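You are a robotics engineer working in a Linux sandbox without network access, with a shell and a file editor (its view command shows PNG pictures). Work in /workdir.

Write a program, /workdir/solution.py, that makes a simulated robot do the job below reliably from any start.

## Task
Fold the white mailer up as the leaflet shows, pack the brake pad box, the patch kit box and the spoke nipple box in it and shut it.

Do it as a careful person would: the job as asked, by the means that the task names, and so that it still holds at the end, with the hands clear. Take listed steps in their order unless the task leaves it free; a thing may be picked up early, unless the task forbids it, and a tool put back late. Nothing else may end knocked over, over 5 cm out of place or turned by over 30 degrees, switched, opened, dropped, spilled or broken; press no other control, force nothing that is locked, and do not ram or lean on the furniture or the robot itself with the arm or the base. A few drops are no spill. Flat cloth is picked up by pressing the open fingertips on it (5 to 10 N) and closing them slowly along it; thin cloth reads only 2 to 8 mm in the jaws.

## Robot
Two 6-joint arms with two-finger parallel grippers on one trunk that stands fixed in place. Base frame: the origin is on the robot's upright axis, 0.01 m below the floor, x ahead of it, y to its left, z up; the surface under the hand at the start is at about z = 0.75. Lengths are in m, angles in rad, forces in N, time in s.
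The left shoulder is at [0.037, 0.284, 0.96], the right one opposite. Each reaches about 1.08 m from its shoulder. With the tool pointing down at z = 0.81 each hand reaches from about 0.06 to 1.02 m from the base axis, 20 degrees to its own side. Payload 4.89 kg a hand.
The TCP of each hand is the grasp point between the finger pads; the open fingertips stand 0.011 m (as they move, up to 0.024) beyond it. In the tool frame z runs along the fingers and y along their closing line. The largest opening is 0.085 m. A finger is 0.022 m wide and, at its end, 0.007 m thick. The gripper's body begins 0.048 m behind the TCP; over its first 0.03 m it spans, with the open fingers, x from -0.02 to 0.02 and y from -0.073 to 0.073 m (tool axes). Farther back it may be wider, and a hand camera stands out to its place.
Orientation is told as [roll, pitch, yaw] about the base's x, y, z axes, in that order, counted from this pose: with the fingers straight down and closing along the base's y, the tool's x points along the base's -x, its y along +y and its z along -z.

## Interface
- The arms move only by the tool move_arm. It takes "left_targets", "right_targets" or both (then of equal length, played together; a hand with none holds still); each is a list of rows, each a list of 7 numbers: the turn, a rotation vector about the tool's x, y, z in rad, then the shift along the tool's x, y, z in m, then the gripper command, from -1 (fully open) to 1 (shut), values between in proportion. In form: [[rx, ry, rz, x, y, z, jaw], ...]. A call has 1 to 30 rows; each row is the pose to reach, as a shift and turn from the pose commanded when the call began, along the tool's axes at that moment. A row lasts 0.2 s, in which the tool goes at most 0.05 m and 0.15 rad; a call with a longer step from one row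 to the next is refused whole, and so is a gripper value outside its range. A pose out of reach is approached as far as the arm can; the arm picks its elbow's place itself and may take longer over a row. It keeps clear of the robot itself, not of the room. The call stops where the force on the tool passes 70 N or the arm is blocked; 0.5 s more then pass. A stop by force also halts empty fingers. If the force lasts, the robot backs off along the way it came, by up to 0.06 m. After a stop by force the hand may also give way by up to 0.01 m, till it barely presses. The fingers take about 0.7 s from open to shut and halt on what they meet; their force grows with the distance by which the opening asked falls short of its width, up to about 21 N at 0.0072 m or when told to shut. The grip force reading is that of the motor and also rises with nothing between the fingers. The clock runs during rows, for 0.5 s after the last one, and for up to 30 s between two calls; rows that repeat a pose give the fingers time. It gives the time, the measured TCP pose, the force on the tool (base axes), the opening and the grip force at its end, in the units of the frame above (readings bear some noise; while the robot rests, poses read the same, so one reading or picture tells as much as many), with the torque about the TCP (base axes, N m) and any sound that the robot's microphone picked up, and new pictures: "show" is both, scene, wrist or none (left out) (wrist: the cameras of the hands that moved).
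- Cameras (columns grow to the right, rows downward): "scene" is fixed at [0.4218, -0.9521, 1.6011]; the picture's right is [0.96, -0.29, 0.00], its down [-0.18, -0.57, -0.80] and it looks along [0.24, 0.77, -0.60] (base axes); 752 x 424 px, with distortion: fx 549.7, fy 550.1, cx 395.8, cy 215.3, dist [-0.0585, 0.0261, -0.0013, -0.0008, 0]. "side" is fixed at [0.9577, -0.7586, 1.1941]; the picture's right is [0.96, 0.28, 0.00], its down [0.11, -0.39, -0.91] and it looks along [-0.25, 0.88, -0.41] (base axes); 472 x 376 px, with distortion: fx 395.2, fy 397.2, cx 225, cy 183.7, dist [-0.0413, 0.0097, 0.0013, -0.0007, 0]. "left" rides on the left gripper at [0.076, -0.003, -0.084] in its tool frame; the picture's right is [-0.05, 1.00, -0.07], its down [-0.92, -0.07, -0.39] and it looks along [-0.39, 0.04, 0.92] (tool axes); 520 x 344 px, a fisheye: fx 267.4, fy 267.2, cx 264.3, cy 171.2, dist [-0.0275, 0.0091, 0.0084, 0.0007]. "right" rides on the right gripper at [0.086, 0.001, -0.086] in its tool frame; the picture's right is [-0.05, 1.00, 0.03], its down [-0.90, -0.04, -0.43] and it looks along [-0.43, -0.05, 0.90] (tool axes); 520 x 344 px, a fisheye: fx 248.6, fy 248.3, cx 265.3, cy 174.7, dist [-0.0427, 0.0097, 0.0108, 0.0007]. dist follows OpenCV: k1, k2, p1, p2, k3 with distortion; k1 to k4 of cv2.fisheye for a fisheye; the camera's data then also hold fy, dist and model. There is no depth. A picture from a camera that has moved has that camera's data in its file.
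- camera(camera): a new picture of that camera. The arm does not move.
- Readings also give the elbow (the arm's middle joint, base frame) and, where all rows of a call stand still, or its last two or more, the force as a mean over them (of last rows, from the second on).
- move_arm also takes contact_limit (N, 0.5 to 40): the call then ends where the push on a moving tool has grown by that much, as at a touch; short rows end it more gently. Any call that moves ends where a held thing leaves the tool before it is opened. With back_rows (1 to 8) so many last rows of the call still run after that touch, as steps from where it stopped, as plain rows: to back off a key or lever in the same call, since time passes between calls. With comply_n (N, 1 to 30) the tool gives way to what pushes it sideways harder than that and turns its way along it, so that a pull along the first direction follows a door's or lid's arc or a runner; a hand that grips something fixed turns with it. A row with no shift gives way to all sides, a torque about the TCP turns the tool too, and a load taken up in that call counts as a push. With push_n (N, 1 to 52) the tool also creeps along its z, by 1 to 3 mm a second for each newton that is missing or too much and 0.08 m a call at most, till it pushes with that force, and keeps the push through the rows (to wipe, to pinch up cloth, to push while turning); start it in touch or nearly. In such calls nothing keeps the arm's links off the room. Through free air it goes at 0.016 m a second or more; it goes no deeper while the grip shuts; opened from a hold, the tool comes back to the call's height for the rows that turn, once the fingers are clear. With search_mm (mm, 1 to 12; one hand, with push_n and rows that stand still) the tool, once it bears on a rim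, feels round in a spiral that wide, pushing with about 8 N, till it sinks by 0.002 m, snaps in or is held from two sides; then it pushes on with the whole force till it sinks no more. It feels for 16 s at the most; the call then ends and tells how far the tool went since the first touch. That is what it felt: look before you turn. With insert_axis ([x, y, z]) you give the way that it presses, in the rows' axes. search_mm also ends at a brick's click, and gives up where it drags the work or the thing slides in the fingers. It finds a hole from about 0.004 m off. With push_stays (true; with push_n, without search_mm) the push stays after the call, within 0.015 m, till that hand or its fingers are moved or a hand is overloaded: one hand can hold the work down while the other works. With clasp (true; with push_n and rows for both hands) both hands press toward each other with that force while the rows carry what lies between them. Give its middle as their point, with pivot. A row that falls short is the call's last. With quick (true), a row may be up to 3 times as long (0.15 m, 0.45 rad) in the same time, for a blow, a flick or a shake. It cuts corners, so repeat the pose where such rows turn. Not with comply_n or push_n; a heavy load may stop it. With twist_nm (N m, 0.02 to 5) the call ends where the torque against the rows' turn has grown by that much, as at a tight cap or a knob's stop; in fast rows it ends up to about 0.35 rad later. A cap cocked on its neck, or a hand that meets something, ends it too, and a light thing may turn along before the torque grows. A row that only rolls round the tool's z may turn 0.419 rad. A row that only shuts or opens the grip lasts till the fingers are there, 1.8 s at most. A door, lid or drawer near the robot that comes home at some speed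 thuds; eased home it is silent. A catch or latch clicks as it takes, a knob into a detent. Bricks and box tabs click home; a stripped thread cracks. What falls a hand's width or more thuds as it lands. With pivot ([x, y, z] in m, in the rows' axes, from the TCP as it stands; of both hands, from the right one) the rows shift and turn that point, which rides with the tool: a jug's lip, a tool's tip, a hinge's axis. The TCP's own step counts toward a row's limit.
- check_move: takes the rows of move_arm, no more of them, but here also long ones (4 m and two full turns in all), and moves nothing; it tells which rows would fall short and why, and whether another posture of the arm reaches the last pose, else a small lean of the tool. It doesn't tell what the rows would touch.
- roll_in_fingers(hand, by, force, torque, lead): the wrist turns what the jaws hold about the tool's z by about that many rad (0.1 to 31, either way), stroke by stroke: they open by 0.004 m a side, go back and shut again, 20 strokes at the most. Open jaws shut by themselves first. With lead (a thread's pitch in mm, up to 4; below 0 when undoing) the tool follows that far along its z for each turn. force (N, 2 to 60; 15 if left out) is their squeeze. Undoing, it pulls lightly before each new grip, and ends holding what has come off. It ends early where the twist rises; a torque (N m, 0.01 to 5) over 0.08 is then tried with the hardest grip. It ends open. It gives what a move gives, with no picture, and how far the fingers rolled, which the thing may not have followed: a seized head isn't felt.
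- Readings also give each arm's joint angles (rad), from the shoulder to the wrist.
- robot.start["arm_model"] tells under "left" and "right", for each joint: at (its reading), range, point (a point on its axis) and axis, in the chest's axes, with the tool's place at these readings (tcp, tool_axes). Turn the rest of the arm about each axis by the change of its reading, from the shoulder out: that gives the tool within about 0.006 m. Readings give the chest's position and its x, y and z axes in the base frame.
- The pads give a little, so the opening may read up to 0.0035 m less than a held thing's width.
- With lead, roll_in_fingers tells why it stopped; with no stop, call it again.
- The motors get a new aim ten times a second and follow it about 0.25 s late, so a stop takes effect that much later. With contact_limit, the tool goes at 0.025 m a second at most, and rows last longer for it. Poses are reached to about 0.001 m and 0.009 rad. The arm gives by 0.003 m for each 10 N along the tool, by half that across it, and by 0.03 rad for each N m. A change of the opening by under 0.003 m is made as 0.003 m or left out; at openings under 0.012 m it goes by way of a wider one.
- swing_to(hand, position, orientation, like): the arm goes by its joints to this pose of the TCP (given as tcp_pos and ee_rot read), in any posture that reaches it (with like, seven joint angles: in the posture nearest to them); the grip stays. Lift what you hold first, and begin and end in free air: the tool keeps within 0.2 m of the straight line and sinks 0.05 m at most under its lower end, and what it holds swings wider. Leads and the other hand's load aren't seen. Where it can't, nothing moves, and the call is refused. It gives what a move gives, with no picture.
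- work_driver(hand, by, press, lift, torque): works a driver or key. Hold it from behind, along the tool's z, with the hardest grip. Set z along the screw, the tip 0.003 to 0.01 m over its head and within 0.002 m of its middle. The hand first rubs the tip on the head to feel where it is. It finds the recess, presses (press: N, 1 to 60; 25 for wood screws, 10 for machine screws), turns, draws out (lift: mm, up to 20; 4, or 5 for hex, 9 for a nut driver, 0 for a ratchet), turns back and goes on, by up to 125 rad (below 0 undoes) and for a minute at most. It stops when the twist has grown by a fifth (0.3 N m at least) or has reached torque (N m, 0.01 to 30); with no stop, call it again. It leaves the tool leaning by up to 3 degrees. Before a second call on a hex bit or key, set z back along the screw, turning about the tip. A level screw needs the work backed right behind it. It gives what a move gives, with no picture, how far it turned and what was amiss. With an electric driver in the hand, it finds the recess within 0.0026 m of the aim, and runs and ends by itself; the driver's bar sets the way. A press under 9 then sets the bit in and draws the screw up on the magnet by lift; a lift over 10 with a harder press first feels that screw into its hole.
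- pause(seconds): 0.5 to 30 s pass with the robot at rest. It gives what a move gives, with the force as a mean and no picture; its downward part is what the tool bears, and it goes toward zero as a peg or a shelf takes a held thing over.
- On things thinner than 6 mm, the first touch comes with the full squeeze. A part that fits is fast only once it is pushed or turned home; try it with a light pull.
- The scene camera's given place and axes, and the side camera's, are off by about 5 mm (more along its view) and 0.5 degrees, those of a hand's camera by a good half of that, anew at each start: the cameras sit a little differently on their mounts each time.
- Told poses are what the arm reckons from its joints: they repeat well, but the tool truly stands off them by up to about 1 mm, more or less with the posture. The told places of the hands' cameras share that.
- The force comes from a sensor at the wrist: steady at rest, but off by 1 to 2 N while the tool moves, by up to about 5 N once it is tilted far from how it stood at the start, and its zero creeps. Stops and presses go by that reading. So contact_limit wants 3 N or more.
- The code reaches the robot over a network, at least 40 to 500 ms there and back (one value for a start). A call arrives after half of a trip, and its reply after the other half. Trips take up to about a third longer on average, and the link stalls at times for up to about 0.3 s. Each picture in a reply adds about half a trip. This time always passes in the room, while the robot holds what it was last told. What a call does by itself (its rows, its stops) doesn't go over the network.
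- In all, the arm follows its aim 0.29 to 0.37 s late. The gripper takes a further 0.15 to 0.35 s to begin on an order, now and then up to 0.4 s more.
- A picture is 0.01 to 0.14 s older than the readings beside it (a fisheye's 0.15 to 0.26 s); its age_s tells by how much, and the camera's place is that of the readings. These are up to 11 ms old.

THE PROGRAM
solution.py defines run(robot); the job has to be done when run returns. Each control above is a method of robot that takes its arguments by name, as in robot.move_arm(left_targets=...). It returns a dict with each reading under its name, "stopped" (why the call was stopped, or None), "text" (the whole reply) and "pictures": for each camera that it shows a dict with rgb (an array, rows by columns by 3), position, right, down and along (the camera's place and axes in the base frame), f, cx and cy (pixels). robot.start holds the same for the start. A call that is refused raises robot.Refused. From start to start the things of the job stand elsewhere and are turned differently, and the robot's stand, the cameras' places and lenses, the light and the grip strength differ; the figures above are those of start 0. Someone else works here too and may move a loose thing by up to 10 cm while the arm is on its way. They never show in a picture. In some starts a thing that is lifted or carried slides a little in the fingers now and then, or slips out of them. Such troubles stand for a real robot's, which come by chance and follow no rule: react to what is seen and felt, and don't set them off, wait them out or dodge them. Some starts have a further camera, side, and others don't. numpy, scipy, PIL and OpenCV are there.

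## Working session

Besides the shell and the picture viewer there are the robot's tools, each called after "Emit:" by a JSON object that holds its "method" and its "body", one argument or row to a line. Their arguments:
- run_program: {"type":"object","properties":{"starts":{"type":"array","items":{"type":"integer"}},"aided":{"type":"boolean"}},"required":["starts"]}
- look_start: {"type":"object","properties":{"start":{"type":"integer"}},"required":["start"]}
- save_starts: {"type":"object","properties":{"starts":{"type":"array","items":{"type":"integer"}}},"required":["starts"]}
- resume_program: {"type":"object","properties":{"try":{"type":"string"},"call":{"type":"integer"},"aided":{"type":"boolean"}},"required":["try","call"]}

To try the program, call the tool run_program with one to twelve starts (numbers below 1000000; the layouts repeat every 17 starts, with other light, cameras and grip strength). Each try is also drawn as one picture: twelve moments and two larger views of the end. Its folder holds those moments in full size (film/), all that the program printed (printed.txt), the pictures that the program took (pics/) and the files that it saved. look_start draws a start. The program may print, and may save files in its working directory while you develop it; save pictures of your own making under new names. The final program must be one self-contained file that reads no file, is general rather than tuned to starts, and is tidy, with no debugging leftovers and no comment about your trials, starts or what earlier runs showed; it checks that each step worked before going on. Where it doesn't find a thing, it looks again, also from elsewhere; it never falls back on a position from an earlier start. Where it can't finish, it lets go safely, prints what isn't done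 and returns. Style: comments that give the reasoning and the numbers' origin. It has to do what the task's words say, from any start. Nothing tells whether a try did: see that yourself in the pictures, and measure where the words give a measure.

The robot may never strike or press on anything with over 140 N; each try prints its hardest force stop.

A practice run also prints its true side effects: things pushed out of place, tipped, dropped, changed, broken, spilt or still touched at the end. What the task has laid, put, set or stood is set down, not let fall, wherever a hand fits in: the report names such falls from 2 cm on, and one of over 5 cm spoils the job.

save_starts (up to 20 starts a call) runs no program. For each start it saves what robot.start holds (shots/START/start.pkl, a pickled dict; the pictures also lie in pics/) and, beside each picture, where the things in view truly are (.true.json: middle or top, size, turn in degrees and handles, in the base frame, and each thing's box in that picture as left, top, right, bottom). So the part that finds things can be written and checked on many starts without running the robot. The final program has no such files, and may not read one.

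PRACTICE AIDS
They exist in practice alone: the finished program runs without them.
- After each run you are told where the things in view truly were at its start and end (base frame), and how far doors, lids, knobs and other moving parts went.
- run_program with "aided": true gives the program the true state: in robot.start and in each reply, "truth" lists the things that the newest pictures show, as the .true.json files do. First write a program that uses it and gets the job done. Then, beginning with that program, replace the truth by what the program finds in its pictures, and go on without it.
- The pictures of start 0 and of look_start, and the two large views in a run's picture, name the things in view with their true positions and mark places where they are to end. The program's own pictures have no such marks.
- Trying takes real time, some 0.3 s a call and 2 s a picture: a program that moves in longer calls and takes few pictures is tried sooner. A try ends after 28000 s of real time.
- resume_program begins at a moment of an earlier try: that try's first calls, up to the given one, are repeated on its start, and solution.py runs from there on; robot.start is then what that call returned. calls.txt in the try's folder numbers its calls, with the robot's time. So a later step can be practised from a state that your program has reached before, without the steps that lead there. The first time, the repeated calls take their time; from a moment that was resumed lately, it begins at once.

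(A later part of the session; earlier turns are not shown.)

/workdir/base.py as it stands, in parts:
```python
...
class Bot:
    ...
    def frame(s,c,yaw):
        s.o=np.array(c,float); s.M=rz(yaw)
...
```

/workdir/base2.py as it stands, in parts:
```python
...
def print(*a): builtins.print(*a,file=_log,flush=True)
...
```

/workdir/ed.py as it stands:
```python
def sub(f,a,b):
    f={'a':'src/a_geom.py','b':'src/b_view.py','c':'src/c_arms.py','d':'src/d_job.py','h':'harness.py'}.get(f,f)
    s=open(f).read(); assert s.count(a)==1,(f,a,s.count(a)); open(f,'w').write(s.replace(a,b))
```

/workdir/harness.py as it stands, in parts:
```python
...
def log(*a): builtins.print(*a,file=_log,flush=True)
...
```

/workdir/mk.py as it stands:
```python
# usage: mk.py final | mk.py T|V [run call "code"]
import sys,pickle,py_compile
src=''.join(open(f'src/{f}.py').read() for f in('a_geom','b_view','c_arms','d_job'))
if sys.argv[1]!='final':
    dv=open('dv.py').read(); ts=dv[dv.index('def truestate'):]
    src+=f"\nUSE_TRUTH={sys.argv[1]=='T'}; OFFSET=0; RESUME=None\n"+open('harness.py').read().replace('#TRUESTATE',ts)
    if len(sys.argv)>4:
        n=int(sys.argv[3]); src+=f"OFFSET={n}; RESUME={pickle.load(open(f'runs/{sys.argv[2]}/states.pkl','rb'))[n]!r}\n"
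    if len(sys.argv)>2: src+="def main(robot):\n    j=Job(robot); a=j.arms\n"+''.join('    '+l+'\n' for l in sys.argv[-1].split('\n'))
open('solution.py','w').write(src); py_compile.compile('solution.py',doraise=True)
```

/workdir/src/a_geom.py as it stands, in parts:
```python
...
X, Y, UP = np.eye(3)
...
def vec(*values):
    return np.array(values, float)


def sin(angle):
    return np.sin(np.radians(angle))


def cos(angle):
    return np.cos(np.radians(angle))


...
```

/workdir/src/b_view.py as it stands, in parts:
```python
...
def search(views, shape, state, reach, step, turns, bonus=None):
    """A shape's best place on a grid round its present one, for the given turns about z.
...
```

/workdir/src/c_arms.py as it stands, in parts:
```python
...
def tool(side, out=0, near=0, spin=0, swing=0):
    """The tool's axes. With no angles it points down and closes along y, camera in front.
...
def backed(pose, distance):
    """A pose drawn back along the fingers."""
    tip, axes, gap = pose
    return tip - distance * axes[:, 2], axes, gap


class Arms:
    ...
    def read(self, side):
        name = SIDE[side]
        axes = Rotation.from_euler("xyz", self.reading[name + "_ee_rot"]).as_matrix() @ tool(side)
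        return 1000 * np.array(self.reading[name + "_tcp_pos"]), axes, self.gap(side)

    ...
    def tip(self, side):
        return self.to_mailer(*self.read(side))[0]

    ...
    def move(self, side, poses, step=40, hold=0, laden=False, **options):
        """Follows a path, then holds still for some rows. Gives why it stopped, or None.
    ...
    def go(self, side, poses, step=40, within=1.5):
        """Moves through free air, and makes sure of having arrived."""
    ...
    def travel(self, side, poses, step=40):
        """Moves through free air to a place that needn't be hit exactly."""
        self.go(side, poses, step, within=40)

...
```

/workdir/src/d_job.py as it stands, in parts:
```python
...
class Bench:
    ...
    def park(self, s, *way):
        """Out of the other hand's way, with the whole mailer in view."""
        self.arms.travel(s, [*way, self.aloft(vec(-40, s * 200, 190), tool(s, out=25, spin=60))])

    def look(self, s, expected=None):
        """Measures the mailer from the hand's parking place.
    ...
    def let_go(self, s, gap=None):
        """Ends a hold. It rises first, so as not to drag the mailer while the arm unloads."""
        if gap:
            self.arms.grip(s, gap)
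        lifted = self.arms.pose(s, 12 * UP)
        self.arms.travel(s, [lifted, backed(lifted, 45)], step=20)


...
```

View /workdir/runs/055_start828126/film.png

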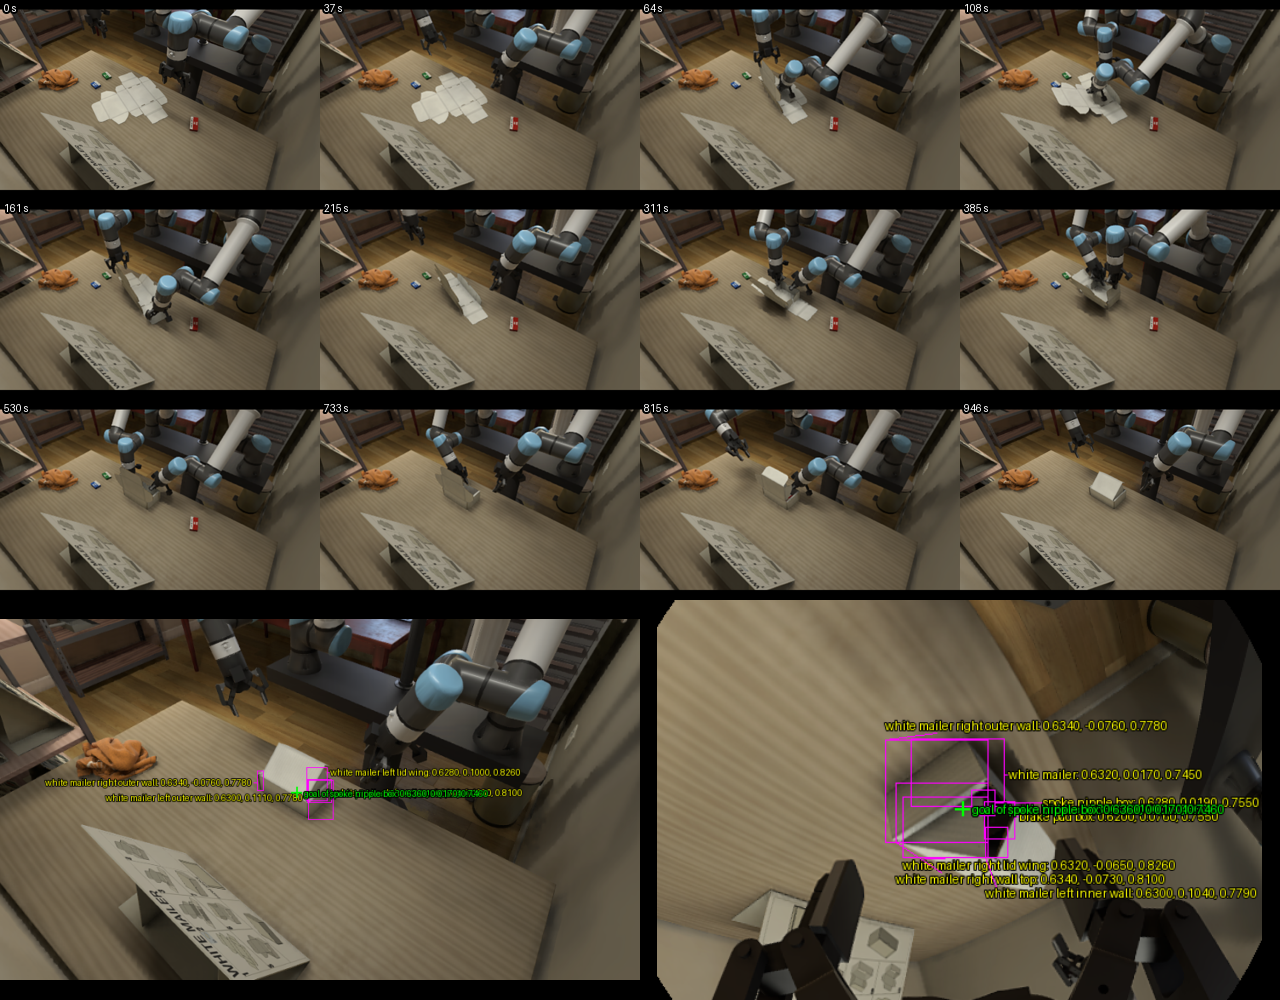

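```bash
cd /workdir
cat > x9.txt <<'E'
for y,out,force,tilt in ((96,22,28,0),(96,22,28,10),(96,30,14,0),(96,30,28,15),(95,22,38,10)):
    log('VARIANT',y,out,force,tilt)
    pose=(vec(0,-y,72),tool(-1,out=out,spin=90),75)
    a.go(-1,[(pose[0]+60*UP,*pose[1:])],within=5); a.go(-1,[pose],step=20,within=5)
    way=(a.pose(-1)[1].T@vec(0,sin(tilt),-cos(tilt))).tolist()
    a.move(-1,[a.pose(-1)],hold=4,push_n=force,push_stays=True,insert_axis=way)
    p=(vec(-74,60,45),tool(1),0)
    a.go(1,[backed(p,110),p])
    log('   holder',a.tip(-1),a.force(-1))
    for k in range(8):
        a.move(1,[(vec(-69+k,60,45),tool(1),0)],hold=2); log('      ',(a.frame.T@(np.array(SPY.T['white mailer']['centre'])*1000-a.origin)),round((SPY.T['white mailer']['yaw']-j.mailer['yaw'])%180-90,1),a.force(-1))
    a.travel(1,[p,backed(p,110)])
    j.let_go(-1); j.park(-1); j.look(1)
E
python3 mk.py V 054_start828126 360 "$(cat x9.txt)"
```

```text
(no output)
```

Emit:
{"method": "resume_program", "body": {
  "try": "054_start828126",
  "call": 360,
  "aided": true
}}

```text
start 828126: the program ran to its end; ended at 1012 s after 88 calls; force stops 0; side effects: none; picture: runs/056_start828126/film.png
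truly, at the start (base frame, m): white mailer middle [0.646, -0.029, 0.745], turned -109.0 degrees; brake pad box middle [0.636, 0.342, 0.752], turned 27.0 degrees; white mailer inside top [0.65, -0.031, 0.746], turned -109.0 degrees; patch kit box middle [0.664, -0.325, 0.751], turned -103.0 degrees; spoke nipple box middle [0.771, -0.307, 0.752], turned -95.0 degrees; white mailer left inner wall middle [0.712, 0.157, 0.745], turned to 0.0 degrees (shut 90.0, open 0.0); white mailer left wall top middle [0.7, 0.123, 0.745], turned to 0.0 degrees (shut 90.0, open 0.0); white mailer left outer wall middle [0.688, 0.09, 0.745], turned to -0.0 degrees (shut 90.0, open 0.0); white mailer left front ear middle [0.602, 0.108, 0.745], turned to -0.0 degrees (shut 90.0, open 0.0); white mailer left back ear middle [0.767, 0.05, 0.745], turned to 0.0 degrees (shut 90.0, open 0.0); white mailer right inner wall middle [0.58, -0.215, 0.745], turned to 0.0 degrees (shut 90.0, open 0.0); white mailer right wall top middle [0.592, -0.182, 0.745], turned to 0.0 degrees (shut 90.0, open 0.0); white mailer right back ear middle [0.69, -0.167, 0.745], turned to 0.0 degrees (shut 90.0, open 0.0); white mailer right outer wall middle [0.604, -0.148, 0.745], turned to -0.0 degrees (shut 90.0, open 0.0); white mailer front wall middle [0.563, 0.0, 0.745], turned to 0.0 degrees (shut 90.0, open 0.0); white mailer right lid wing middle [0.777, -0.188, 0.745], turned to 0.0 degrees (shut 90.0, open 0.0)
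truly, at the end (base frame, m): white mailer middle [0.682, 0.015, 0.745], turned -96.0 degrees; brake pad box middle [0.687, 0.064, 0.755], turned -6.0 degrees; white mailer inside top [0.686, 0.014, 0.746], turned -96.0 degrees; patch kit box middle [0.679, -0.042, 0.754], turned 174.0 degrees; spoke nipple box middle [0.683, 0.011, 0.755], turned 174.0 degrees; white mailer left lid wing middle [0.727, 0.095, 0.867], turned to 83.4 degrees (shut 90.0, open 0.0); white mailer right lid wing middle [0.709, -0.071, 0.867], turned to 90.2 degrees (shut 90.0, open 0.0); white mailer left wall top middle [0.691, 0.104, 0.81], turned to 85.3 degrees (shut 90.0, open 0.0); white mailer right wall top middle [0.672, -0.075, 0.81], turned to 86.9 degrees (shut 90.0, open 0.0); white mailer left outer wall middle [0.692, 0.108, 0.778], turned to 89.6 degrees (shut 90.0, open 0.0); white mailer left inner wall middle [0.691, 0.101, 0.779], turned to 94.0 degrees (shut 90.0, open 0.0); white mailer tuck flap middle [0.72, 0.01, 0.935], turned to 61.9 degrees (shut 90.0, open 0.0); white mailer right outer wall middle [0.672, -0.078, 0.778], turned to 89.6 degrees (shut 90.0, open 0.0); white mailer right inner wall middle [0.672, -0.071, 0.778], turned to 92.5 degrees (shut 90.0, open 0.0); white mailer lid middle [0.741, 0.008, 0.865], turned to -3.9 degrees (shut 90.0, open 0.0); white mailer front wall middle [0.626, 0.021, 0.777], turned to 90.6 degrees (shut 90.0, open 0.0)
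truly, parts that move: white mailer left inner wall turns from 90 (shut) to 0 (open) degrees: 0 at the start, 0 to 94 on the way, 94 at the end; white mailer left wall top turns from 90 (shut) to 0 (open) degrees: 0 at the start, 0 to 85.3 on the way, 85.3 at the end; white mailer left outer wall turns from 90 (shut) to 0 (open) degrees: -0 at the start, -0 to 89.6 on the way, 89.6 at the end; white mailer left front ear turns from 90 (shut) to 0 (open) degrees: -0 at the start, -0 to -0 on the way, -0 at the end; white mailer left back ear turns from 90 (shut) to 0 (open) degrees: 0 at the start, 0 to 0 on the way, 0 at the end; white mailer right inner wall turns from 90 (shut) to 0 (open) degrees: 0 at the start, 0 to 92.6 on the way, 92.5 at the end; white mailer right wall top turns from 90 (shut) to 0 (open) degrees: 0 at the start, 0 to 86.9 on the way, 86.9 at the end; white mailer right back ear turns from 90 (shut) to 0 (open) degrees: 0 at the start, 0 to 0 on the way, 0 at the end
```

```bash
cd /workdir; python3 - <<'E'
import re
L=open('runs/056_start828126/log.txt').read().split('\n')
out=[]
for i,l in enumerate(L):
    l=re.sub(r' +',' ',l).replace('[ ','[')
    if 'travel' in l or 'LOOK' in l: continue
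    if l.startswith(' ['): out[-1]=re.sub(r'^.*? F','  F',out[-1]).split(' g')[0]+l
    else: out.append(l[:110])
print('\n'.join(o for o in out if not re.search(r'main:\d+ (l|r\[.* (13\d|7\d)\.\d? ?\] F)',o)))
E
```

```text
VARIANT 96 22 28 0
[363|861] main:1622 r[1.8 -95.3 65.6] F[-5.2 0.1 28.2] g76.2/12 
 holder [1.9 -95.3 65.6] [-4.7 0.5 28.2]
  F[0.2 0.3 0.5] [1.6 1.1 1.2] 0.6 [-4.5 0.2 28. ]
  F[0.1 0.1 -0.1] [1.6 1.1 1.2] 0.6 [-4.6 0.3 28. ]
  F[-0.5 0.1 0.5] [1.6 1.1 1.2] 0.6 [-4.3 0.5 28.1]
  F[-1.3 0.4 0.3] [2.6 0.1 1.2] -0.4 [-3.3 0.1 27.8]
  F[-1.3 -0.2 0. ] [3.6 0.1 1.2] -0.4 [-2.9 -0.2 27.9]
  F[-2.3 0.4 0.9] [3.6 0.1 1.2] -0.4 [-2.4 -0.4 27.8]
  F[-1.8 0.5 0.3] [3.6 0.1 1.2] -0.4 [-2. -0.6 27.3]
  F[-2.2 0.8 0.3] [5.6 0.2 1.2] -0.4 [-0.4 -0.5 26.8]
VARIANT 96 22 28 10
[381|893] main:1622 r[0.9 -93.3 65.4] F[-3.9 -3.1 26. ] g75.5/12 
 holder [1.3 -93. 65.3] [-3.8 -2.6 28.2]
  F[-0.2 -0.6 0.8] [0.9 1.1 1.2] 0.5 [-3.8 -2.7 28.2]
  F[-0.3 -0.4 0.6] [0.9 1.1 1.2] 0.5 [-3.8 -2.3 28.4]
  F[-1.2 -0.3 1.1] [1.9 1.1 1.2] 0.5 [-3.6 -2.1 28. ]
  F[-1.6 0.5 0.5] [1.9 1.1 1.2] -0.5 [-2.9 -2. 28.3]
  F[-1.1 -0.5 1.3] [2.9 1.2 1.2] -0.5 [-2.7 -1.3 27.6]
  F[-1.8 0.8 0. ] [3.8 2.2 1.2] -0.5 [-2.2 -1.6 27.4]
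  F[-2.4 1. 0.5] [3.8 2.2 1.2] -0.5 [-1.5 -1.7 27. ]
  F[-1.4 0.9 -0.2] [4.8 2.3 1.2] -0.5 [-0.8 -2.4 26.8]
VARIANT 96 30 14 0
[398|924] main:1622 r[0.3 -96.2 64.2] F[-2.3 0.1 13.1] g74.9/4 
 holder [0.2 -96.2 64.1] [-1.6 -0.6 13.1]
  F[-0.5 -0.1 0.4] [1. 0.7 1.2] 0.5 [-1.6 -0.7 12.7]
  F[0.4 -0.8 0.6] [1. 0.7 1.2] 0.5 [-1.7 -0.6 12.7]
  F[-0.6 0.2 0.5] [2. 0.8 1.2] -0.5 [-2.4 -1.6 14.9]
  F[-0.2 -0.1 1. ] [2. 0.8 1.2] -0.5 [-2.4 -1.7 15. ]
  F[-0.8 0.7 0.7] [2. 0.8 1.2] -0.5 [-1.8 -1.9 14.5]
  F[-1.7 -0.1 1.5] [3. 0.8 1.2] -0.5 [-0.1 -1.3 13.3]
  F[-1.3 0.3 0.2] [4. 0.9 1.2] -0.5 [-1. -1.3 14.1]
  F[-1.7 0.6 0.4] [5. 1. 1.2] -1.5 [-0.4 -2. 13.7]
VARIANT 96 30 28 15
[415|956] main:1622 r[1.5 -91.5 65.1] F[-3.7 -1.3 26.2] g75.5/11 white=[2 3 1]1/0 brake=[3 55 11]1/0 patch=[7 
 holder [1.4 -91.4 65.2] [-3.9 -1.7 29.1]
  F[-0.1 -0.7 0.3] [2.4 2.9 1.2] 1.1 [-3.4 -1.6 28.5]
  F[0.1 -0.5 0.2] [2.4 2.9 1.2] 1.1 [-3.7 -1.4 28.7]
  F[-0.3 0.1 0.5] [2.4 2.9 1.2] 1.1 [-3.3 -1.4 28.9]
  F[-1.9 0.6 0.7] [2.4 2.9 1.2] 0.1 [-3.4 -1.5 28.6]
  F[-2.3 1.6 0.2] [3.4 3. 1.2] 0.1 [-2.7 -1.6 28.1]
  F[-2.2 1. 1.2] [3.4 3. 1.2] 0.1 [-2.3 -1.6 27.5]
  F[-2.1 0.3 -0.1] [4.4 3.1 1.2] -0.9 [-1.4 -1.6 26.4]
  F[-3. 1.3 1.1] [5.4 3.2 1.2] -0.9 [-1.8 -2. 27.5]
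VARIANT 95 22 38 10
[433|988] main:1622 r[3.2 -90.5 64.9] F[-4.6 -0.6 32.5] g74.9/14 white=[4 4 1]1/0 brake=[5 57 11]1/0 patch=[9 
 holder [1.2 -88.3 33.6] [-1.3 -1.3 -0.1]
  F[0.1 0. 0.4] [3.9 17.5 1.2] -0.1 [-1. -1.1 -0.1]
  F[0. -0.4 -0.3] [3.9 17.5 1.2] -0.1 [-1.2 -0.7 -0.3]
  F[0.2 -0.3 0.1] [3.9 17.5 1.2] -0.1 [-1.4 -1.1 0.1]
  F[0.3 -0.3 0.1] [3.9 17.5 1.2] -0.1 [-1.2 -1. 0.3]
  F[0.1 0.2 0.1] [3.9 17.5 1.2] -0.1 [-1. -1.2 0.1]
  F[0.2 -0.3 0.6] [4.9 17.6 1.2] -0.1 [-1. -1.1 0.1]
  F[-0.2 -0.3 0.3] [5.9 17.7 1.2] -0.1 [-0.9 -1. -0.1]
  F[-0.3 -0.2 0.4] [5.9 17.7 1.2] -0.1 [-1.3 -0.9 0. ]
```

```bash
cd /workdir
python3 - <<'E'
from ed import sub
sub('d','(vec(0, s * 100, 71), tool(s, out=19, spin=90), 75), 24)','(vec(0, s * 96, 72), tool(s, out=15, spin=90), 75), 22)')
E
python3 mk.py V 054_start828126 360 "j.hold_side(-1); robot.camera(camera='left'); robot.camera(camera='scene'); j.let_go(-1); insist('shut',lambda k: j.shut_lid(1,k),lambda: j.opening()<3,tries=1)"
```

```text
(no output)
```

Emit:
{"method": "resume_program", "body": {
  "try": "054_start828126",
  "call": 360,
  "aided": true
}}

```text
start 828126: the program ran to its end; ended at 910 s after 24 calls; force stops 0; side effects: none; picture: runs/057_start828126/film.png
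truly, at the start (base frame, m): white mailer middle [0.646, -0.029, 0.745], turned -109.0 degrees; brake pad box middle [0.636, 0.342, 0.752], turned 27.0 degrees; white mailer inside top [0.65, -0.031, 0.746], turned -109.0 degrees; patch kit box middle [0.664, -0.325, 0.751], turned -103.0 degrees; spoke nipple box middle [0.771, -0.307, 0.752], turned -95.0 degrees; white mailer left inner wall middle [0.712, 0.157, 0.745], turned to 0.0 degrees (shut 90.0, open 0.0); white mailer left wall top middle [0.7, 0.123, 0.745], turned to 0.0 degrees (shut 90.0, open 0.0); white mailer left outer wall middle [0.688, 0.09, 0.745], turned to -0.0 degrees (shut 90.0, open 0.0); white mailer left front ear middle [0.602, 0.108, 0.745], turned to -0.0 degrees (shut 90.0, open 0.0); white mailer left back ear middle [0.767, 0.05, 0.745], turned to 0.0 degrees (shut 90.0, open 0.0); white mailer right inner wall middle [0.58, -0.215, 0.745], turned to 0.0 degrees (shut 90.0, open 0.0); white mailer right wall top middle [0.592, -0.182, 0.745], turned to 0.0 degrees (shut 90.0, open 0.0); white mailer right back ear middle [0.69, -0.167, 0.745], turned to 0.0 degrees (shut 90.0, open 0.0); white mailer right outer wall middle [0.604, -0.148, 0.745], turned to -0.0 degrees (shut 90.0, open 0.0); white mailer front wall middle [0.563, 0.0, 0.745], turned to 0.0 degrees (shut 90.0, open 0.0); white mailer right lid wing middle [0.777, -0.188, 0.745], turned to 0.0 degrees (shut 90.0, open 0.0)
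truly, at the end (base frame, m): white mailer middle [0.705, 0.002, 0.745], turned -92.0 degrees; brake pad box middle [0.712, 0.057, 0.755], turned -3.0 degrees; patch kit box middle [0.714, -0.052, 0.754], turned 178.0 degrees; spoke nipple box middle [0.715, 0.001, 0.755], turned 177.0 degrees; white mailer left lid wing middle [0.704, 0.084, 0.821], turned to 89.0 degrees (shut 90.0, open 0.0); white mailer left wall top middle [0.708, 0.092, 0.81], turned to 85.3 degrees (shut 90.0, open 0.0); white mailer right lid wing middle [0.698, -0.08, 0.821], turned to 90.2 degrees (shut 90.0, open 0.0); white mailer right wall top middle [0.702, -0.089, 0.81], turned to 86.8 degrees (shut 90.0, open 0.0); white mailer tuck flap middle [0.644, 0.004, 0.884], turned to 8.8 degrees (shut 90.0, open 0.0); white mailer left outer wall middle [0.708, 0.095, 0.778], turned to 89.6 degrees (shut 90.0, open 0.0); white mailer left inner wall middle [0.708, 0.088, 0.779], turned to 94.0 degrees (shut 90.0, open 0.0); white mailer right outer wall middle [0.702, -0.092, 0.778], turned to 89.6 degrees (shut 90.0, open 0.0); white mailer right inner wall middle [0.702, -0.085, 0.778], turned to 92.5 degrees (shut 90.0, open 0.0); white mailer lid middle [0.715, 0.001, 0.841], turned to 54.6 degrees (shut 90.0, open 0.0); white mailer front wall middle [0.648, 0.004, 0.777], turned to 89.5 degrees (shut 90.0, open 0.0); white mailer back wall middle [0.761, 0.0, 0.778], turned to 91.0 degrees (shut 90.0, open 0.0)
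truly, parts that move: white mailer left inner wall turns from 90 (shut) to 0 (open) degrees: 0 at the start, 0 to 94 on the way, 94 at the end; white mailer left wall top turns from 90 (shut) to 0 (open) degrees: 0 at the start, 0 to 85.3 on the way, 85.3 at the end; white mailer left outer wall turns from 90 (shut) to 0 (open) degrees: -0 at the start, -0 to 89.6 on the way, 89.6 at the end; white mailer left front ear turns from 90 (shut) to 0 (open) degrees: -0 at the start, -0 to -0 on the way, -0 at the end; white mailer left back ear turns from 90 (shut) to 0 (open) degrees: 0 at the start, 0 to 0 on the way, 0 at the end; white mailer right inner wall turns from 90 (shut) to 0 (open) degrees: 0 at the start, 0 to 92.6 on the way, 92.5 at the end; white mailer right wall top turns from 90 (shut) to 0 (open) degrees: 0 at the start, 0 to 86.8 on the way, 86.8 at the end; white mailer right back ear turns from 90 (shut) to 0 (open) degrees: 0 at the start, 0 to 0 on the way, 0 at the end
```

```bash
cd /workdir; W=130 ./lg 057_start828126 360 400; ls runs/057_start828126/pics | tail
```

```text
[361] pin:807 r[-0. -95.9 131.5] F[-0.7 -0.2 0.3] g75.2/0 F=90 B=90 Lid=-4 T=62 lW=83 lO=90 lT=85 rW=90 rO=90 rT=87 rI=93 
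[362] pin:808 r[-0. -96. 72.3] F[-1.2 0.2 0.7] g75.2/0 lI=94 
[363] pin:809 r[1.2 -96. 65.1] F[-1.8 0. 22.7] g77.4/16 white=[5 1 1]2/0 brake=[4 54 11]2/0 patch=[10 -52 10]2/0 spoke=[8 1 11]2/0
[367] travel:623 r[1.1 -108. 119.6] F[-0.9 -0.2 -0.3] g74.9/0 
[368] pin:807 r[-0.4 -95.5 132.3] F[-0.3 -0.3 0. ] g74.9/0 
[369] pin:808 r[0.1 -96.2 71.5] F[-1.1 -0.3 -0.6] g74.9/0 
[370] pin:809 r[1.3 -95.8 65.2] F[-3.2 1. 21.1] g76.2/9 
[371] close_lid:1444 l[29.6 24.6 161.6] F[0.3 -0.4 -0.1] g85.1/0 
[372] close_lid:1445 l[-49.5 25.7 129.5] F[0. 2.7 6.3] g85.8/1 Lid=46 T=16 lW=88 white=[-1 13 1]15/0 brake=[-12 67 11]15/0 patch=[
[373] close_lid:1447 l[-33.2 26.3 123.9] F[0.7 -1. 2.4] g51.8/2 Lid=61 T=-6 white=[35 10 1]-0/0 brake=[38 65 11]-0/0 patch=[42 -46
[374] close_lid:1449 l[-10.7 26. 104.8] F[0. -0.5 1.7] g51.8/2 Lid=71 T=-14 white=[65 10 1]-0/0 brake=[69 65 11]-0/0 patch=[73 -46
[375] close_lid:1450 l[-23.3 25.9 81.5] F[0.1 -0.3 2.9] g51.8/2 Lid=78 T=0 white=[56 10 1]-0/0 brake=[61 65 11]-0/0 patch=[65 -45 
[376] close_lid:1453 l[-28.4 25.8 91.3] F[0.7 -0.5 0.8] g63.4/0 T=9 brake=[63 65 11]-0/0 patch=[68 -44 10]-0/0 spoke=[66 9 11]-0/0
[377] press_lid:1458 l[-31.5 26.2 73. ] F[0.8 -0.4 2.2] g63.4/0 Lid=88 white=[53 11 1]-0/0 brake=[59 66 11]-0/0 patch=[64 -43 10]-
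[379] travel:623 l[-32.2 25.9 85. ] F[0.6 0.1 0.5] g63.4/0 Lid=82 
[380] travel:623 l[-32.8 25.9 154.6] F[1.1 -0.3 -0.5] g63.4/0 Lid=55 white=[42 10 1]-0/0 brake=[48 65 11]-1/0 patch=[53 -44 10]-0/
[381] travel:623 r[-0. -107.9 96. ] F[-0.5 -0.7 -0.4] g74.9/0 
[382] travel:623 r[-34. -200.9 188.9] F[-0.8 -0. -0.4] g82.9/0 
[383] travel:623 l[-46.2 198.9 190.4] F[-1.6 -0.2 1.5] g85.1/0 
 LOOK 384 shut_lid:1474 1s q0.35 Lid=94 T=83 d[41.8 8.7 -0.6] ERR[-0.9 -0. -0.3] Lid:94/55 T:83/9 lT:88/85 lI:89/94 rI:90/92
416_left.json
416_left.png
417_scene.json
417_scene.png
437_left.json
437_left.png
```

```bash
cd /workdir
python3 - <<'E'
from PIL import Image
a=Image.open('runs/057_start828126/pics/416_left.png').convert('RGB'); b=Image.open('runs/057_start828126/pics/417_scene.png').convert('RGB')
print(a.size,b.size)
W=1400;im=Image.new('RGB',(W,620))
im.paste(a.resize((780,int(a.size[1]*780/a.size[0]))),(0,0))
w,h=b.size
im.paste(b.crop((int(w*.25),int(h*.1),int(w*.6),int(h*.7))).resize((620,620)),(780,0)); im.save('v.png')
E
```

```text
(520, 344) (752, 424)
```

View /workdir/v.png

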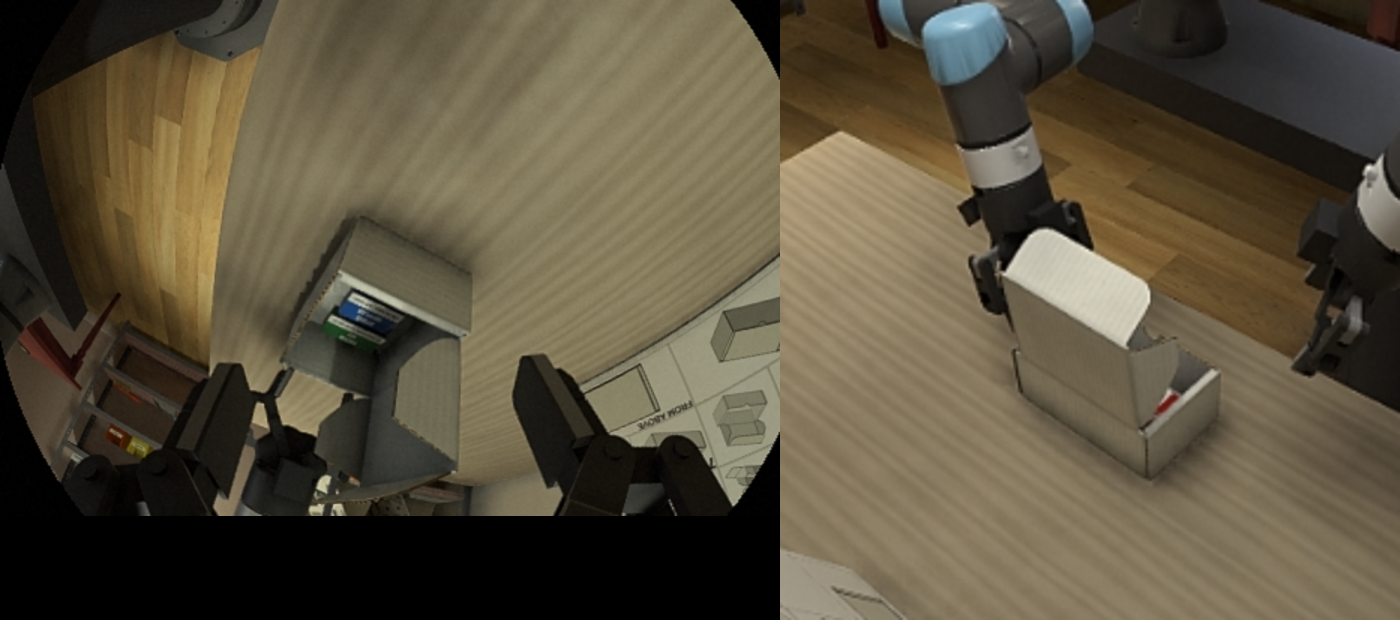

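```bash
cd /workdir && python3 - <<'E'
from ed import sub
sub('d','(vec(0, s * 96, 72), tool(s, out=15, spin=90), 75), 22)','(vec(0, s * 96, 72), tool(s, out=22, spin=90), 75), 24)')
E
python3 mk.py V 054_start828126 360 "insist('shut',lambda k: j.shut_lid(1,k),lambda: j.opening()<3,tries=1)"; sed -n 150,304p src/b_view.py
```

```text
def refine(views, shape, state, spreads, widths=(3, 2, 1.3, 1), calibrate=False):
    """Draws a shape's edges onto the nearest ones in the pictures, by least squares.

    spreads: the entries of the state that may change, and by about how much.
    widths: how near, in pixels, an edge has to be to count, round by round.
    calibrate: also correct the cameras' mounts, which are off by about 3 mm and 0.3 degrees.
    """
    prior, state, keys = state, dict(state), list(spreads)
    mounts = {view.hand: view.mount for view in views} if calibrate else {}
    stiffness = np.array([*spreads.values(), *[3, 3, 3, 0.3, 0.3, 0.3] * len(mounts)]) ** -2.0
    for width in widths:
        parts = shape(state)
        points, seconds = edges_of(parts)
        nudged = [edges_of(shape({**state, key: state[key] + 0.1}))[0] for key in keys]
        slopes, offsets, weights = [], [], []
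        for view in views:
            free = view.unhidden(parts, points) & view.clear[view.cell(view.project(points))]
            if not free.any():
                continue
            pixels = view.project(points[free])
            normals = (view.project(seconds[free]) - pixels)[:, ::-1] * (-1, 1)
            normals /= np.linalg.norm(normals, axis=1, keepdims=True) + 1e-9
            moved = [view.project(p[free]) for p in nudged]
            moved += [view.project(points[free], mount + nudge) if hand == view.hand else pixels
                      for hand, mount in mounts.items() for nudge in 0.1 * np.eye(6)]
            slopes.append(((np.array(moved) - pixels) * normals).sum(2).T / 0.1)
            offset, weight = view.crossings(pixels, normals, int(3 * width) + 2)
            offsets.append(offset)
            weights.append(weight)
        if not slopes:
            break
        slopes, offsets, weights = map(np.vstack, (slopes, offsets, weights))
        strayed = np.hstack([[state[key] - prior[key] for key in keys], *mounts.values()])
        change = np.zeros(len(stiffness))
        for _ in range(12):
            pull = weights * np.exp(-0.5 * ((offsets - (slopes @ change)[:, None]) / width) ** 2)
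            total = pull.sum(1) + 1e-9
            aim = (pull * offsets).sum(1) / total
            trust = total / (total + 0.3) / (2 * width) ** 2
            change = np.linalg.solve((slopes.T * trust) @ slopes + np.diag(stiffness),
                                     slopes.T @ (trust * aim) - stiffness * strayed)
        for key, value in zip(keys, change):
            state[key] += value
        for mount, value in zip(mounts.values(), change[len(keys):].reshape(-1, 6)):
            mount += value
    return state


def quality(views, parts):
    """The mean support of the edges in view: about 0.5 for a true fit, under 0.2 for a false one."""
    total, count = match(views, parts)
    return total / (count + 10)


def track_mailer(views, state, ranges):
    """The mailer's state from its expected one, or None if it isn't seen.

    ranges: the folds that were just worked, each with the least and greatest angle to try.
    """
    spreads = {name: 6 if name in ranges else 2 for name in PANELS if name != "floor"}
    spreads.update(x=6, y=6, yaw=3)
    fits = []
    # First where it should be; then as far off as someone may have moved it.
    for reach, step, turn in ((12, 3, 4), (120, 6, 36)):
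        fit = search(views, mailer_parts, state, reach, step, span(-turn, turn, step / 3))
        for _, (name, ends) in product(range(2), ranges.items()):
            fit = max(({**fit, name: angle} for angle in span(*ends, 3)),
                      key=lambda guess: match(views, mailer_parts(guess), 2)[0])
        fit = refine(views, mailer_parts, fit, spreads)
        fits.append((quality(views, mailer_parts(fit)), fit))
        if fits[-1][0] > 0.33:
            break
    grade, fit = max(fits, key=lambda pair: pair[0])
    return fit if grade > 0.22 else None


# For each carton: its hue and the band round it in degrees, its saturation out of the glare, and
# its usual length and width. Red has wood and orange cloth for neighbours, so its limits are tight.
CARTONS = {"brake pad box": (357, 24, 0.4, 82, 41),
           "patch kit box": (140, 40, 0.25, 70, 42),
           "spoke nipple box": (220, 35, 0.25, 55, 40)}
CARTON_HEIGHT = 16              # all of these sizes are first guesses, which the fit corrects


def carton_parts(state):
    """A carton lying flat, as its coloured part and the part under its white stripe."""
    axes = about(UP, state["yaw"]) * (state["length"], state["width"], state["height"])
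    middle = vec(state["x"], state["y"], state["z"] + state["height"] / 2)
    return {"colour": (CUBE, axes * (1, 0.66, 1), middle - 0.17 * axes[:, 1]),
            "stripe": (CUBE, axes * (1, 0.34, 1), middle + 0.33 * axes[:, 1])}


def find_carton(view, white, name, level, known, size):
    """A carton's state, or None.

    white: the card's colour; level(point): the height it lies at; known: its last state, if any.
    size: its length and width once they are measured, for shadows in the tray would add to them.
    """
    hue, band, saturation, length, width = CARTONS[name]
    smooth = cv2.GaussianBlur(view.rgb, (0, 0), 1)
    hsv = cv2.cvtColor((smooth / white).astype(np.float32), cv2.COLOR_RGB2HSV)
    in_band = (np.abs((hsv[..., 0] - hue + 180) % 360 - 180) < band) & (smooth.max(2) > 20) & view.clear
    tint = in_band * np.minimum(hsv[..., 1] / saturation, 1)
    top = np.array(list(product(span(-0.4, 0.4, 0.2), (-0.3, 0, 0.3), [0.5])))
    spreads = dict(x=5, y=5, yaw=5, height=1, **{} if size else dict(length=5, width=2.5))

    def painted(parts, shifts):
        """How much more of the colour lies where it belongs than on the stripe, 0 to 1."""
        colour, stripe = (tint[view.cell(view.project(top @ axes.T + origin + shifts[:, None]))]
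                          for _, axes, origin in parts.values())
        return colour.mean(1) - stripe.mean(1)

    def seeds(least):
        """Rough fits to the largest patches that have this much of the colour."""
        patches = cv2.morphologyEx(np.uint8(tint >= least), cv2.MORPH_CLOSE, np.ones((5, 5), np.uint8))
        _, _, stats, centres = cv2.connectedComponentsWithStats(patches)
        for patch in 1 + np.argsort(-stats[1:, cv2.CC_STAT_AREA])[:4]:
            point, scale = view.ground(centres[patch], level(None) + CARTON_HEIGHT)
            # The coloured part of a top has 1500 to 2300 square mm, less if partly hidden.
            if scale < 3 and 150 < stats[patch, cv2.CC_STAT_AREA] * scale ** 2 < 6000:
                seed = dict(size or known or dict(length=length, width=width),
                            x=point[0], y=point[1], z=level(point), yaw=0, height=CARTON_HEIGHT)
                yield search([view], carton_parts, seed, 36, 3, np.arange(0, 360, 6),
                             lambda parts, shifts: 40 * painted(parts, shifts))

    def stretched(fit, end, by):
        return {**fit, "length": fit["length"] + by, "x": fit["x"] + end * by / 2 * cos(fit["yaw"]),
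                "y": fit["y"] + end * by / 2 * sin(fit["yaw"])}

    def judged(seed):
        """A score, 0.5 to 0.8 for a true carton, and the refined fit."""
        fit = refine([view], carton_parts, {**seed, "height": CARTON_HEIGHT}, spreads)
        # An end's upper and lower edges are easily taken for each other, so try along the way.
        for end in () if size else (1, -1):
            fit = max((stretched({**fit, "height": CARTON_HEIGHT}, end, by) for by in span(-10, 10, 1)),
                      key=lambda guess: match([view], carton_parts(guess))[0])
        fit = refine([view], carton_parts, fit, spreads, widths=(1.3, 1))
        parts = carton_parts(fit)
        grade = quality([view], parts)
        oddness = np.abs(vec(fit["length"], fit["width"]) / (length, width) - 1).max()
        if grade < (0.2 if size else 0.27) or oddness > 0.15:       # sizes vary by some percent only
            return 0, None
        return grade + 0.3 * painted(parts, np.zeros((1, 3)))[0], fit

    # Glare washes the colour out, so the last known place is tried whatever its colour,
    # and paler patches are tried if the bright ones yield nothing.
    fits = [judged(search([view], carton_parts, known, 6, 2, span(-4, 4, 2)))] if known else [(0, None)]
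    for least in (1, 0.5):
        fits += map(judged, seeds(least))
        score, fit = max(fits, key=lambda pair: pair[0])
        if score > 0.42:
            return fit
    return None
```

Emit:
{"method": "resume_program", "body": {
  "try": "054_start828126",
  "call": 360,
  "aided": true
}}

```text
start 828126: the program ran to its end; ended at 903 s after 18 calls; force stops 0; side effects: none; picture: runs/058_start828126/film.png
truly, at the start (base frame, m): white mailer middle [0.646, -0.029, 0.745], turned -109.0 degrees; brake pad box middle [0.636, 0.342, 0.752], turned 27.0 degrees; white mailer inside top [0.65, -0.031, 0.746], turned -109.0 degrees; patch kit box middle [0.664, -0.325, 0.751], turned -103.0 degrees; spoke nipple box middle [0.771, -0.307, 0.752], turned -95.0 degrees; white mailer left inner wall middle [0.712, 0.157, 0.745], turned to 0.0 degrees (shut 90.0, open 0.0); white mailer left wall top middle [0.7, 0.123, 0.745], turned to 0.0 degrees (shut 90.0, open 0.0); white mailer left outer wall middle [0.688, 0.09, 0.745], turned to -0.0 degrees (shut 90.0, open 0.0); white mailer left front ear middle [0.602, 0.108, 0.745], turned to -0.0 degrees (shut 90.0, open 0.0); white mailer left back ear middle [0.767, 0.05, 0.745], turned to 0.0 degrees (shut 90.0, open 0.0); white mailer right inner wall middle [0.58, -0.215, 0.745], turned to 0.0 degrees (shut 90.0, open 0.0); white mailer right wall top middle [0.592, -0.182, 0.745], turned to 0.0 degrees (shut 90.0, open 0.0); white mailer right back ear middle [0.69, -0.167, 0.745], turned to 0.0 degrees (shut 90.0, open 0.0); white mailer right outer wall middle [0.604, -0.148, 0.745], turned to -0.0 degrees (shut 90.0, open 0.0); white mailer front wall middle [0.563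, 0.0, 0.745], turned to 0.0 degrees (shut 90.0, open 0.0); white mailer right lid wing middle [0.777, -0.188, 0.745], turned to 0.0 degrees (shut 90.0, open 0.0)
truly, at the end (base frame, m): white mailer middle [0.667, -0.003, 0.745], turned -92.0 degrees; brake pad box middle [0.67, 0.05, 0.755], turned -2.0 degrees; patch kit box middle [0.67, -0.056, 0.754], turned 178.0 degrees; spoke nipple box middle [0.67, -0.003, 0.755], turned 178.0 degrees; white mailer left lid wing middle [0.667, 0.08, 0.823], turned to 89.0 degrees (shut 90.0, open 0.0); white mailer left wall top middle [0.671, 0.088, 0.81], turned to 85.3 degrees (shut 90.0, open 0.0); white mailer right lid wing middle [0.661, -0.084, 0.823], turned to 90.4 degrees (shut 90.0, open 0.0); white mailer right wall top middle [0.664, -0.093, 0.81], turned to 86.8 degrees (shut 90.0, open 0.0); white mailer left outer wall middle [0.671, 0.091, 0.778], turned to 89.6 degrees (shut 90.0, open 0.0); white mailer left inner wall middle [0.671, 0.084, 0.779], turned to 94.0 degrees (shut 90.0, open 0.0); white mailer right outer wall middle [0.664, -0.096, 0.778], turned to 89.6 degrees (shut 90.0, open 0.0); white mailer right inner wall middle [0.664, -0.089, 0.778], turned to 92.6 degrees (shut 90.0, open 0.0); white mailer tuck flap middle [0.606, 0.0, 0.867], turned to 50.6 degrees (shut 90.0, open 0.0); white mailer lid middle [0.678, -0.003, 0.842], turned to 53.2 degrees (shut 90.0, open 0.0); white mailer front wall middle [0.611, 0.0, 0.777], turned to 90.6 degrees (shut 90.0, open 0.0); white mailer back wall middle [0.723, -0.005, 0.778], turned to 90.8 degrees (shut 90.0, open 0.0)
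truly, parts that move: white mailer left inner wall turns from 90 (shut) to 0 (open) degrees: 0 at the start, 0 to 94 on the way, 94 at the end; white mailer left wall top turns from 90 (shut) to 0 (open) degrees: 0 at the start, 0 to 85.3 on the way, 85.3 at the end; white mailer left outer wall turns from 90 (shut) to 0 (open) degrees: -0 at the start, -0 to 89.6 on the way, 89.6 at the end; white mailer left front ear turns from 90 (shut) to 0 (open) degrees: -0 at the start, -0 to -0 on the way, -0 at the end; white mailer left back ear turns from 90 (shut) to 0 (open) degrees: 0 at the start, 0 to 0 on the way, 0 at the end; white mailer right inner wall turns from 90 (shut) to 0 (open) degrees: 0 at the start, 0 to 92.6 on the way, 92.6 at the end; white mailer right wall top turns from 90 (shut) to 0 (open) degrees: 0 at the start, 0 to 86.8 on the way, 86.8 at the end; white mailer right back ear turns from 90 (shut) to 0 (open) degrees: 0 at the start, 0 to 0 on the way, 0 at the end
GIVEUP shut didn't work
```

```bash
cd /workdir; W=130 ./lg 058_start828126 360 400
```

```text
[361] pin:807 r[-0.5 -96. 131.7] F[-0.8 -0.5 0.8] g75.2/0 F=90 B=90 Lid=-4 T=62 lW=83 lO=90 lT=85 rW=90 rO=90 rT=87 rI=93 
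[362] pin:808 r[0.1 -96.1 72.2] F[-1.1 -0.5 -0.1] g75.2/0 lI=94 
[363] pin:809 r[2. -96.2 63.1] F[-0.1 -1. 14.9] g75.5/4 white=[5 3 1]1/0 brake=[5 55 11]1/0 patch=[10 -50 10]1/0 spoke=[8 2 11]1/0
[364] close_lid:1444 l[29. 24.5 161.3] F[0.7 0. 0.7] g85.1/0 
[365] close_lid:1445 l[-49.7 25.5 126.7] F[1.3 -0.2 2.7] g85.1/0 Lid=51 lW=88 
[366] close_lid:1447 l[-33. 25.5 123.9] F[0.6 -0.3 2.2] g52.5/0 
[367] close_lid:1449 l[-11.4 25.2 104.9] F[-1.4 0.9 2.4] g52.8/2 Lid=55 T=100 white=[8 3 1]-0/0 brake=[8 55 11]-0/0 patch=[12 -50 
[368] close_lid:1450 l[-23.5 25.5 84.5] F[-2.4 0.7 8.2] g54.1/11 Lid=67 T=96 
[369] close_lid:1453 l[-28.2 25.4 91.5] F[2.6 -0.3 2.3] g62.7/2 Lid=70 T=62 
[370] press_lid:1458 l[-32.3 25.4 74.5] F[0.6 0.5 2.9] g62.7/1 Lid=86 T=51 TOUCH
[372] travel:623 l[-32.9 25.6 85.6] F[0.9 -0.5 0.3] g62.7/1 Lid=76 
[373] travel:623 l[-32.6 25.6 155.7] F[0.9 -0.3 0.1] g62.7/0 Lid=53 
[375] travel:623 r[1.9 -113.9 115. ] F[-0.9 0.2 0. ] g74.9/0 white=[5 4 1]-0/0 brake=[6 57 11]-0/0 patch=[9 -49 10]-0/0 spoke=[8 4
[376] travel:623 r[-33.7 -201.3 190.4] F[-1. -0.2 -0.8] g84.8/0 
[377] travel:623 l[-45.9 198.1 189.9] F[-1.8 -0.4 1.2] g85.1/0 
 LOOK 378 shut_lid:1474 1s q0.35 Lid=52 T=53 d[4.3 4.4 -0.5] ERR[-0.7 -0. 0.1] lT:89/85 lI:90/94 rI:90/93
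```

```bash
cd /workdir
python3 - <<'E'
import glob,re
for d in sorted(glob.glob('runs/048_*')+glob.glob('runs/051_*')):
    L=[re.sub(r' +',' ',l).replace('[ ','[').replace(' ]',']') for l in open(d+'/log.txt').read().split('\n')]
    for i,l in enumerate(L):
        if 'close_lid' in l and 'pin' in L[i-1]:
            p=re.sub(r'^\S+ \S+ ','',L[i-1]).split('brake')[0].split('patch')[0].split('spoke')[0]
            rest=[]
            for m in L[i:i+8]:
                if 'close_lid' in m or 'press_lid' in m:
                    rest.append(','.join(re.findall(r'(?:Lid|\bT|white)=(?:\[[^\]]*\]\S*|\S+)',m)).replace('white=','').replace('/0',''))
            print(d[5:].replace('start',''),p,'|'.join(r for r in rest if r)[:120])
E
```

```text
048_1 r[0.3 -96.4 67.] F[-0.7 -0.6 14.3] g75.9/4  Lid=50|Lid=52,T=114|Lid=72,T=104|T=102|Lid=92,T=88
048_10 r[0.5 -96.5 65.] F[-1.5 -2.7 10.4] g75.6/5 white=[0 2 2]0/0  Lid=50|[-2 3 2]2|Lid=52,T=113,[0 4 2]1|Lid=70,T=107|Lid=68,T=104|Lid=91,T=88
048_11 r[0.7 -94.8 66.8] F[-0.3 2.5 12.2] g75.7/4  Lid=49|Lid=51,T=110,[2 -1 0]-1|Lid=68,T=104|Lid=91,T=88
048_12 r[0.5 -95.2 67.1] F[-2.3 1.3 14.7] g75.9/6  Lid=50|T=111|Lid=69,T=104|Lid=67|Lid=91,T=88
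048_15 r[0.5 -95.7 67.5] F[-0.8 1.4 13.6] g75.6/5  Lid=50|T=115|Lid=69,T=107|T=105|Lid=91,T=88
048_16 r[0.6 -96.4 66.6] F[-1.5 1.2 12.8] g76.0/4  Lid=50|Lid=48,[-2 0 2]2|T=111,[1 0 2]1|Lid=68,T=107|T=104|Lid=91,T=88
048_2 r[0.5 -96.5 68.8] F[-2.4 0.6 14.6] g77.1/5  Lid=50|T=113|Lid=69,T=109|T=104|Lid=91,T=88
048_3 r[1. -96.2 67.7] F[-2.2 -0.3 15.3] g74.8/5  Lid=50|Lid=53,T=116|Lid=70,T=109|T=104|Lid=91,T=88
048_5 r[0.6 -96.5 67.3] F[-4.1 0.5 15.] g76.8/6  Lid=50|T=114|Lid=70,T=106|T=104|Lid=91,T=88
048_6 r[0.5 -95.8 66.1] F[-2.5 -0.5 14.5] g74.7/5  Lid=49|T=66,[-4 3 1]3|T=115,[-1 2 1]2|Lid=67,T=112|T=104|Lid=91,T=88
048_7 r[0.3 -96.2 64.8] F[-2.4 3.1 12.6] g76.0/4  Lid=50|Lid=53,T=106,[3 0 1]-0|Lid=69,T=104|Lid=91,T=88
051_17 r[0.5 -96.3 66.4] F[-0.2 0.4 12.5] g75.5/3  Lid=49|T=113,[0 2 2]0|Lid=68,T=109|T=104|Lid=91,T=88
051_20 r[0.8 -96.6 67.2] F[-0.3 -0.1 12.4] g75.6/3  Lid=50|T=112|Lid=68,T=108|T=104|Lid=91,T=88
051_21 r[1.1 -96.4 66.6] F[-0.3 -0.9 13.6] g74.7/5  Lid=49|T=115|Lid=68,T=110|Lid=66,T=105|Lid=91,T=89
051_23 r[1.5 -96.5 64.9] F[-1.5 -1.4 12.2] g75.9/5  Lid=50|Lid=48,T=115|Lid=68,T=109|T=104|Lid=91,T=88
051_24 r[0.5 -96.3 68.1] F[-2.5 1.2 12.8] g76.0/4  Lid=50|Lid=52,T=112|Lid=70,T=105|Lid=91,T=88
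051_25 r[1. -95. 67.6] F[-1.2 -0.6 14.5] g77.1/4 white=[0 0 2]-1/0  Lid=49|[-2 0 2]0|T=108,[2 0 2]-1|Lid=68,T=104|Lid=91,T=88
051_26 r[0.9 -96.6 66.8] F[-0.9 1.3 14.5] g76.3/5  Lid=50|[-2 1 2]1|Lid=52,T=113,[0 1 2]1|Lid=69,T=107|T=104|Lid=91,T=88
051_29 r[0.4 -96.8 64.9] F[-1.6 0.2 12.3] g77.5/5 rT=91  Lid=49|T=111|Lid=66,T=107|T=104|Lid=91,T=88
051_30 r[-0.1 -95.8 66.9] F[-1.8 0.9 13.9] g74.8/5  Lid=49|Lid=52,T=112|Lid=71,T=103|Lid=68|Lid=91,T=88
051_31 r[0.8 -97.6 65.5] F[-2.7 -4. 10.] g75.6/4 rT=92  Lid=50|T=113|Lid=68,T=108|T=104|Lid=91,T=88
051_32 r[0.4 -97.2 67.6] F[-2. -1.7 13.8] g76.0/4  Lid=50|T=66,[-4 2 3]3|Lid=52,T=116,[1 2 3]1|Lid=71,T=103|Lid=91,T=88
```

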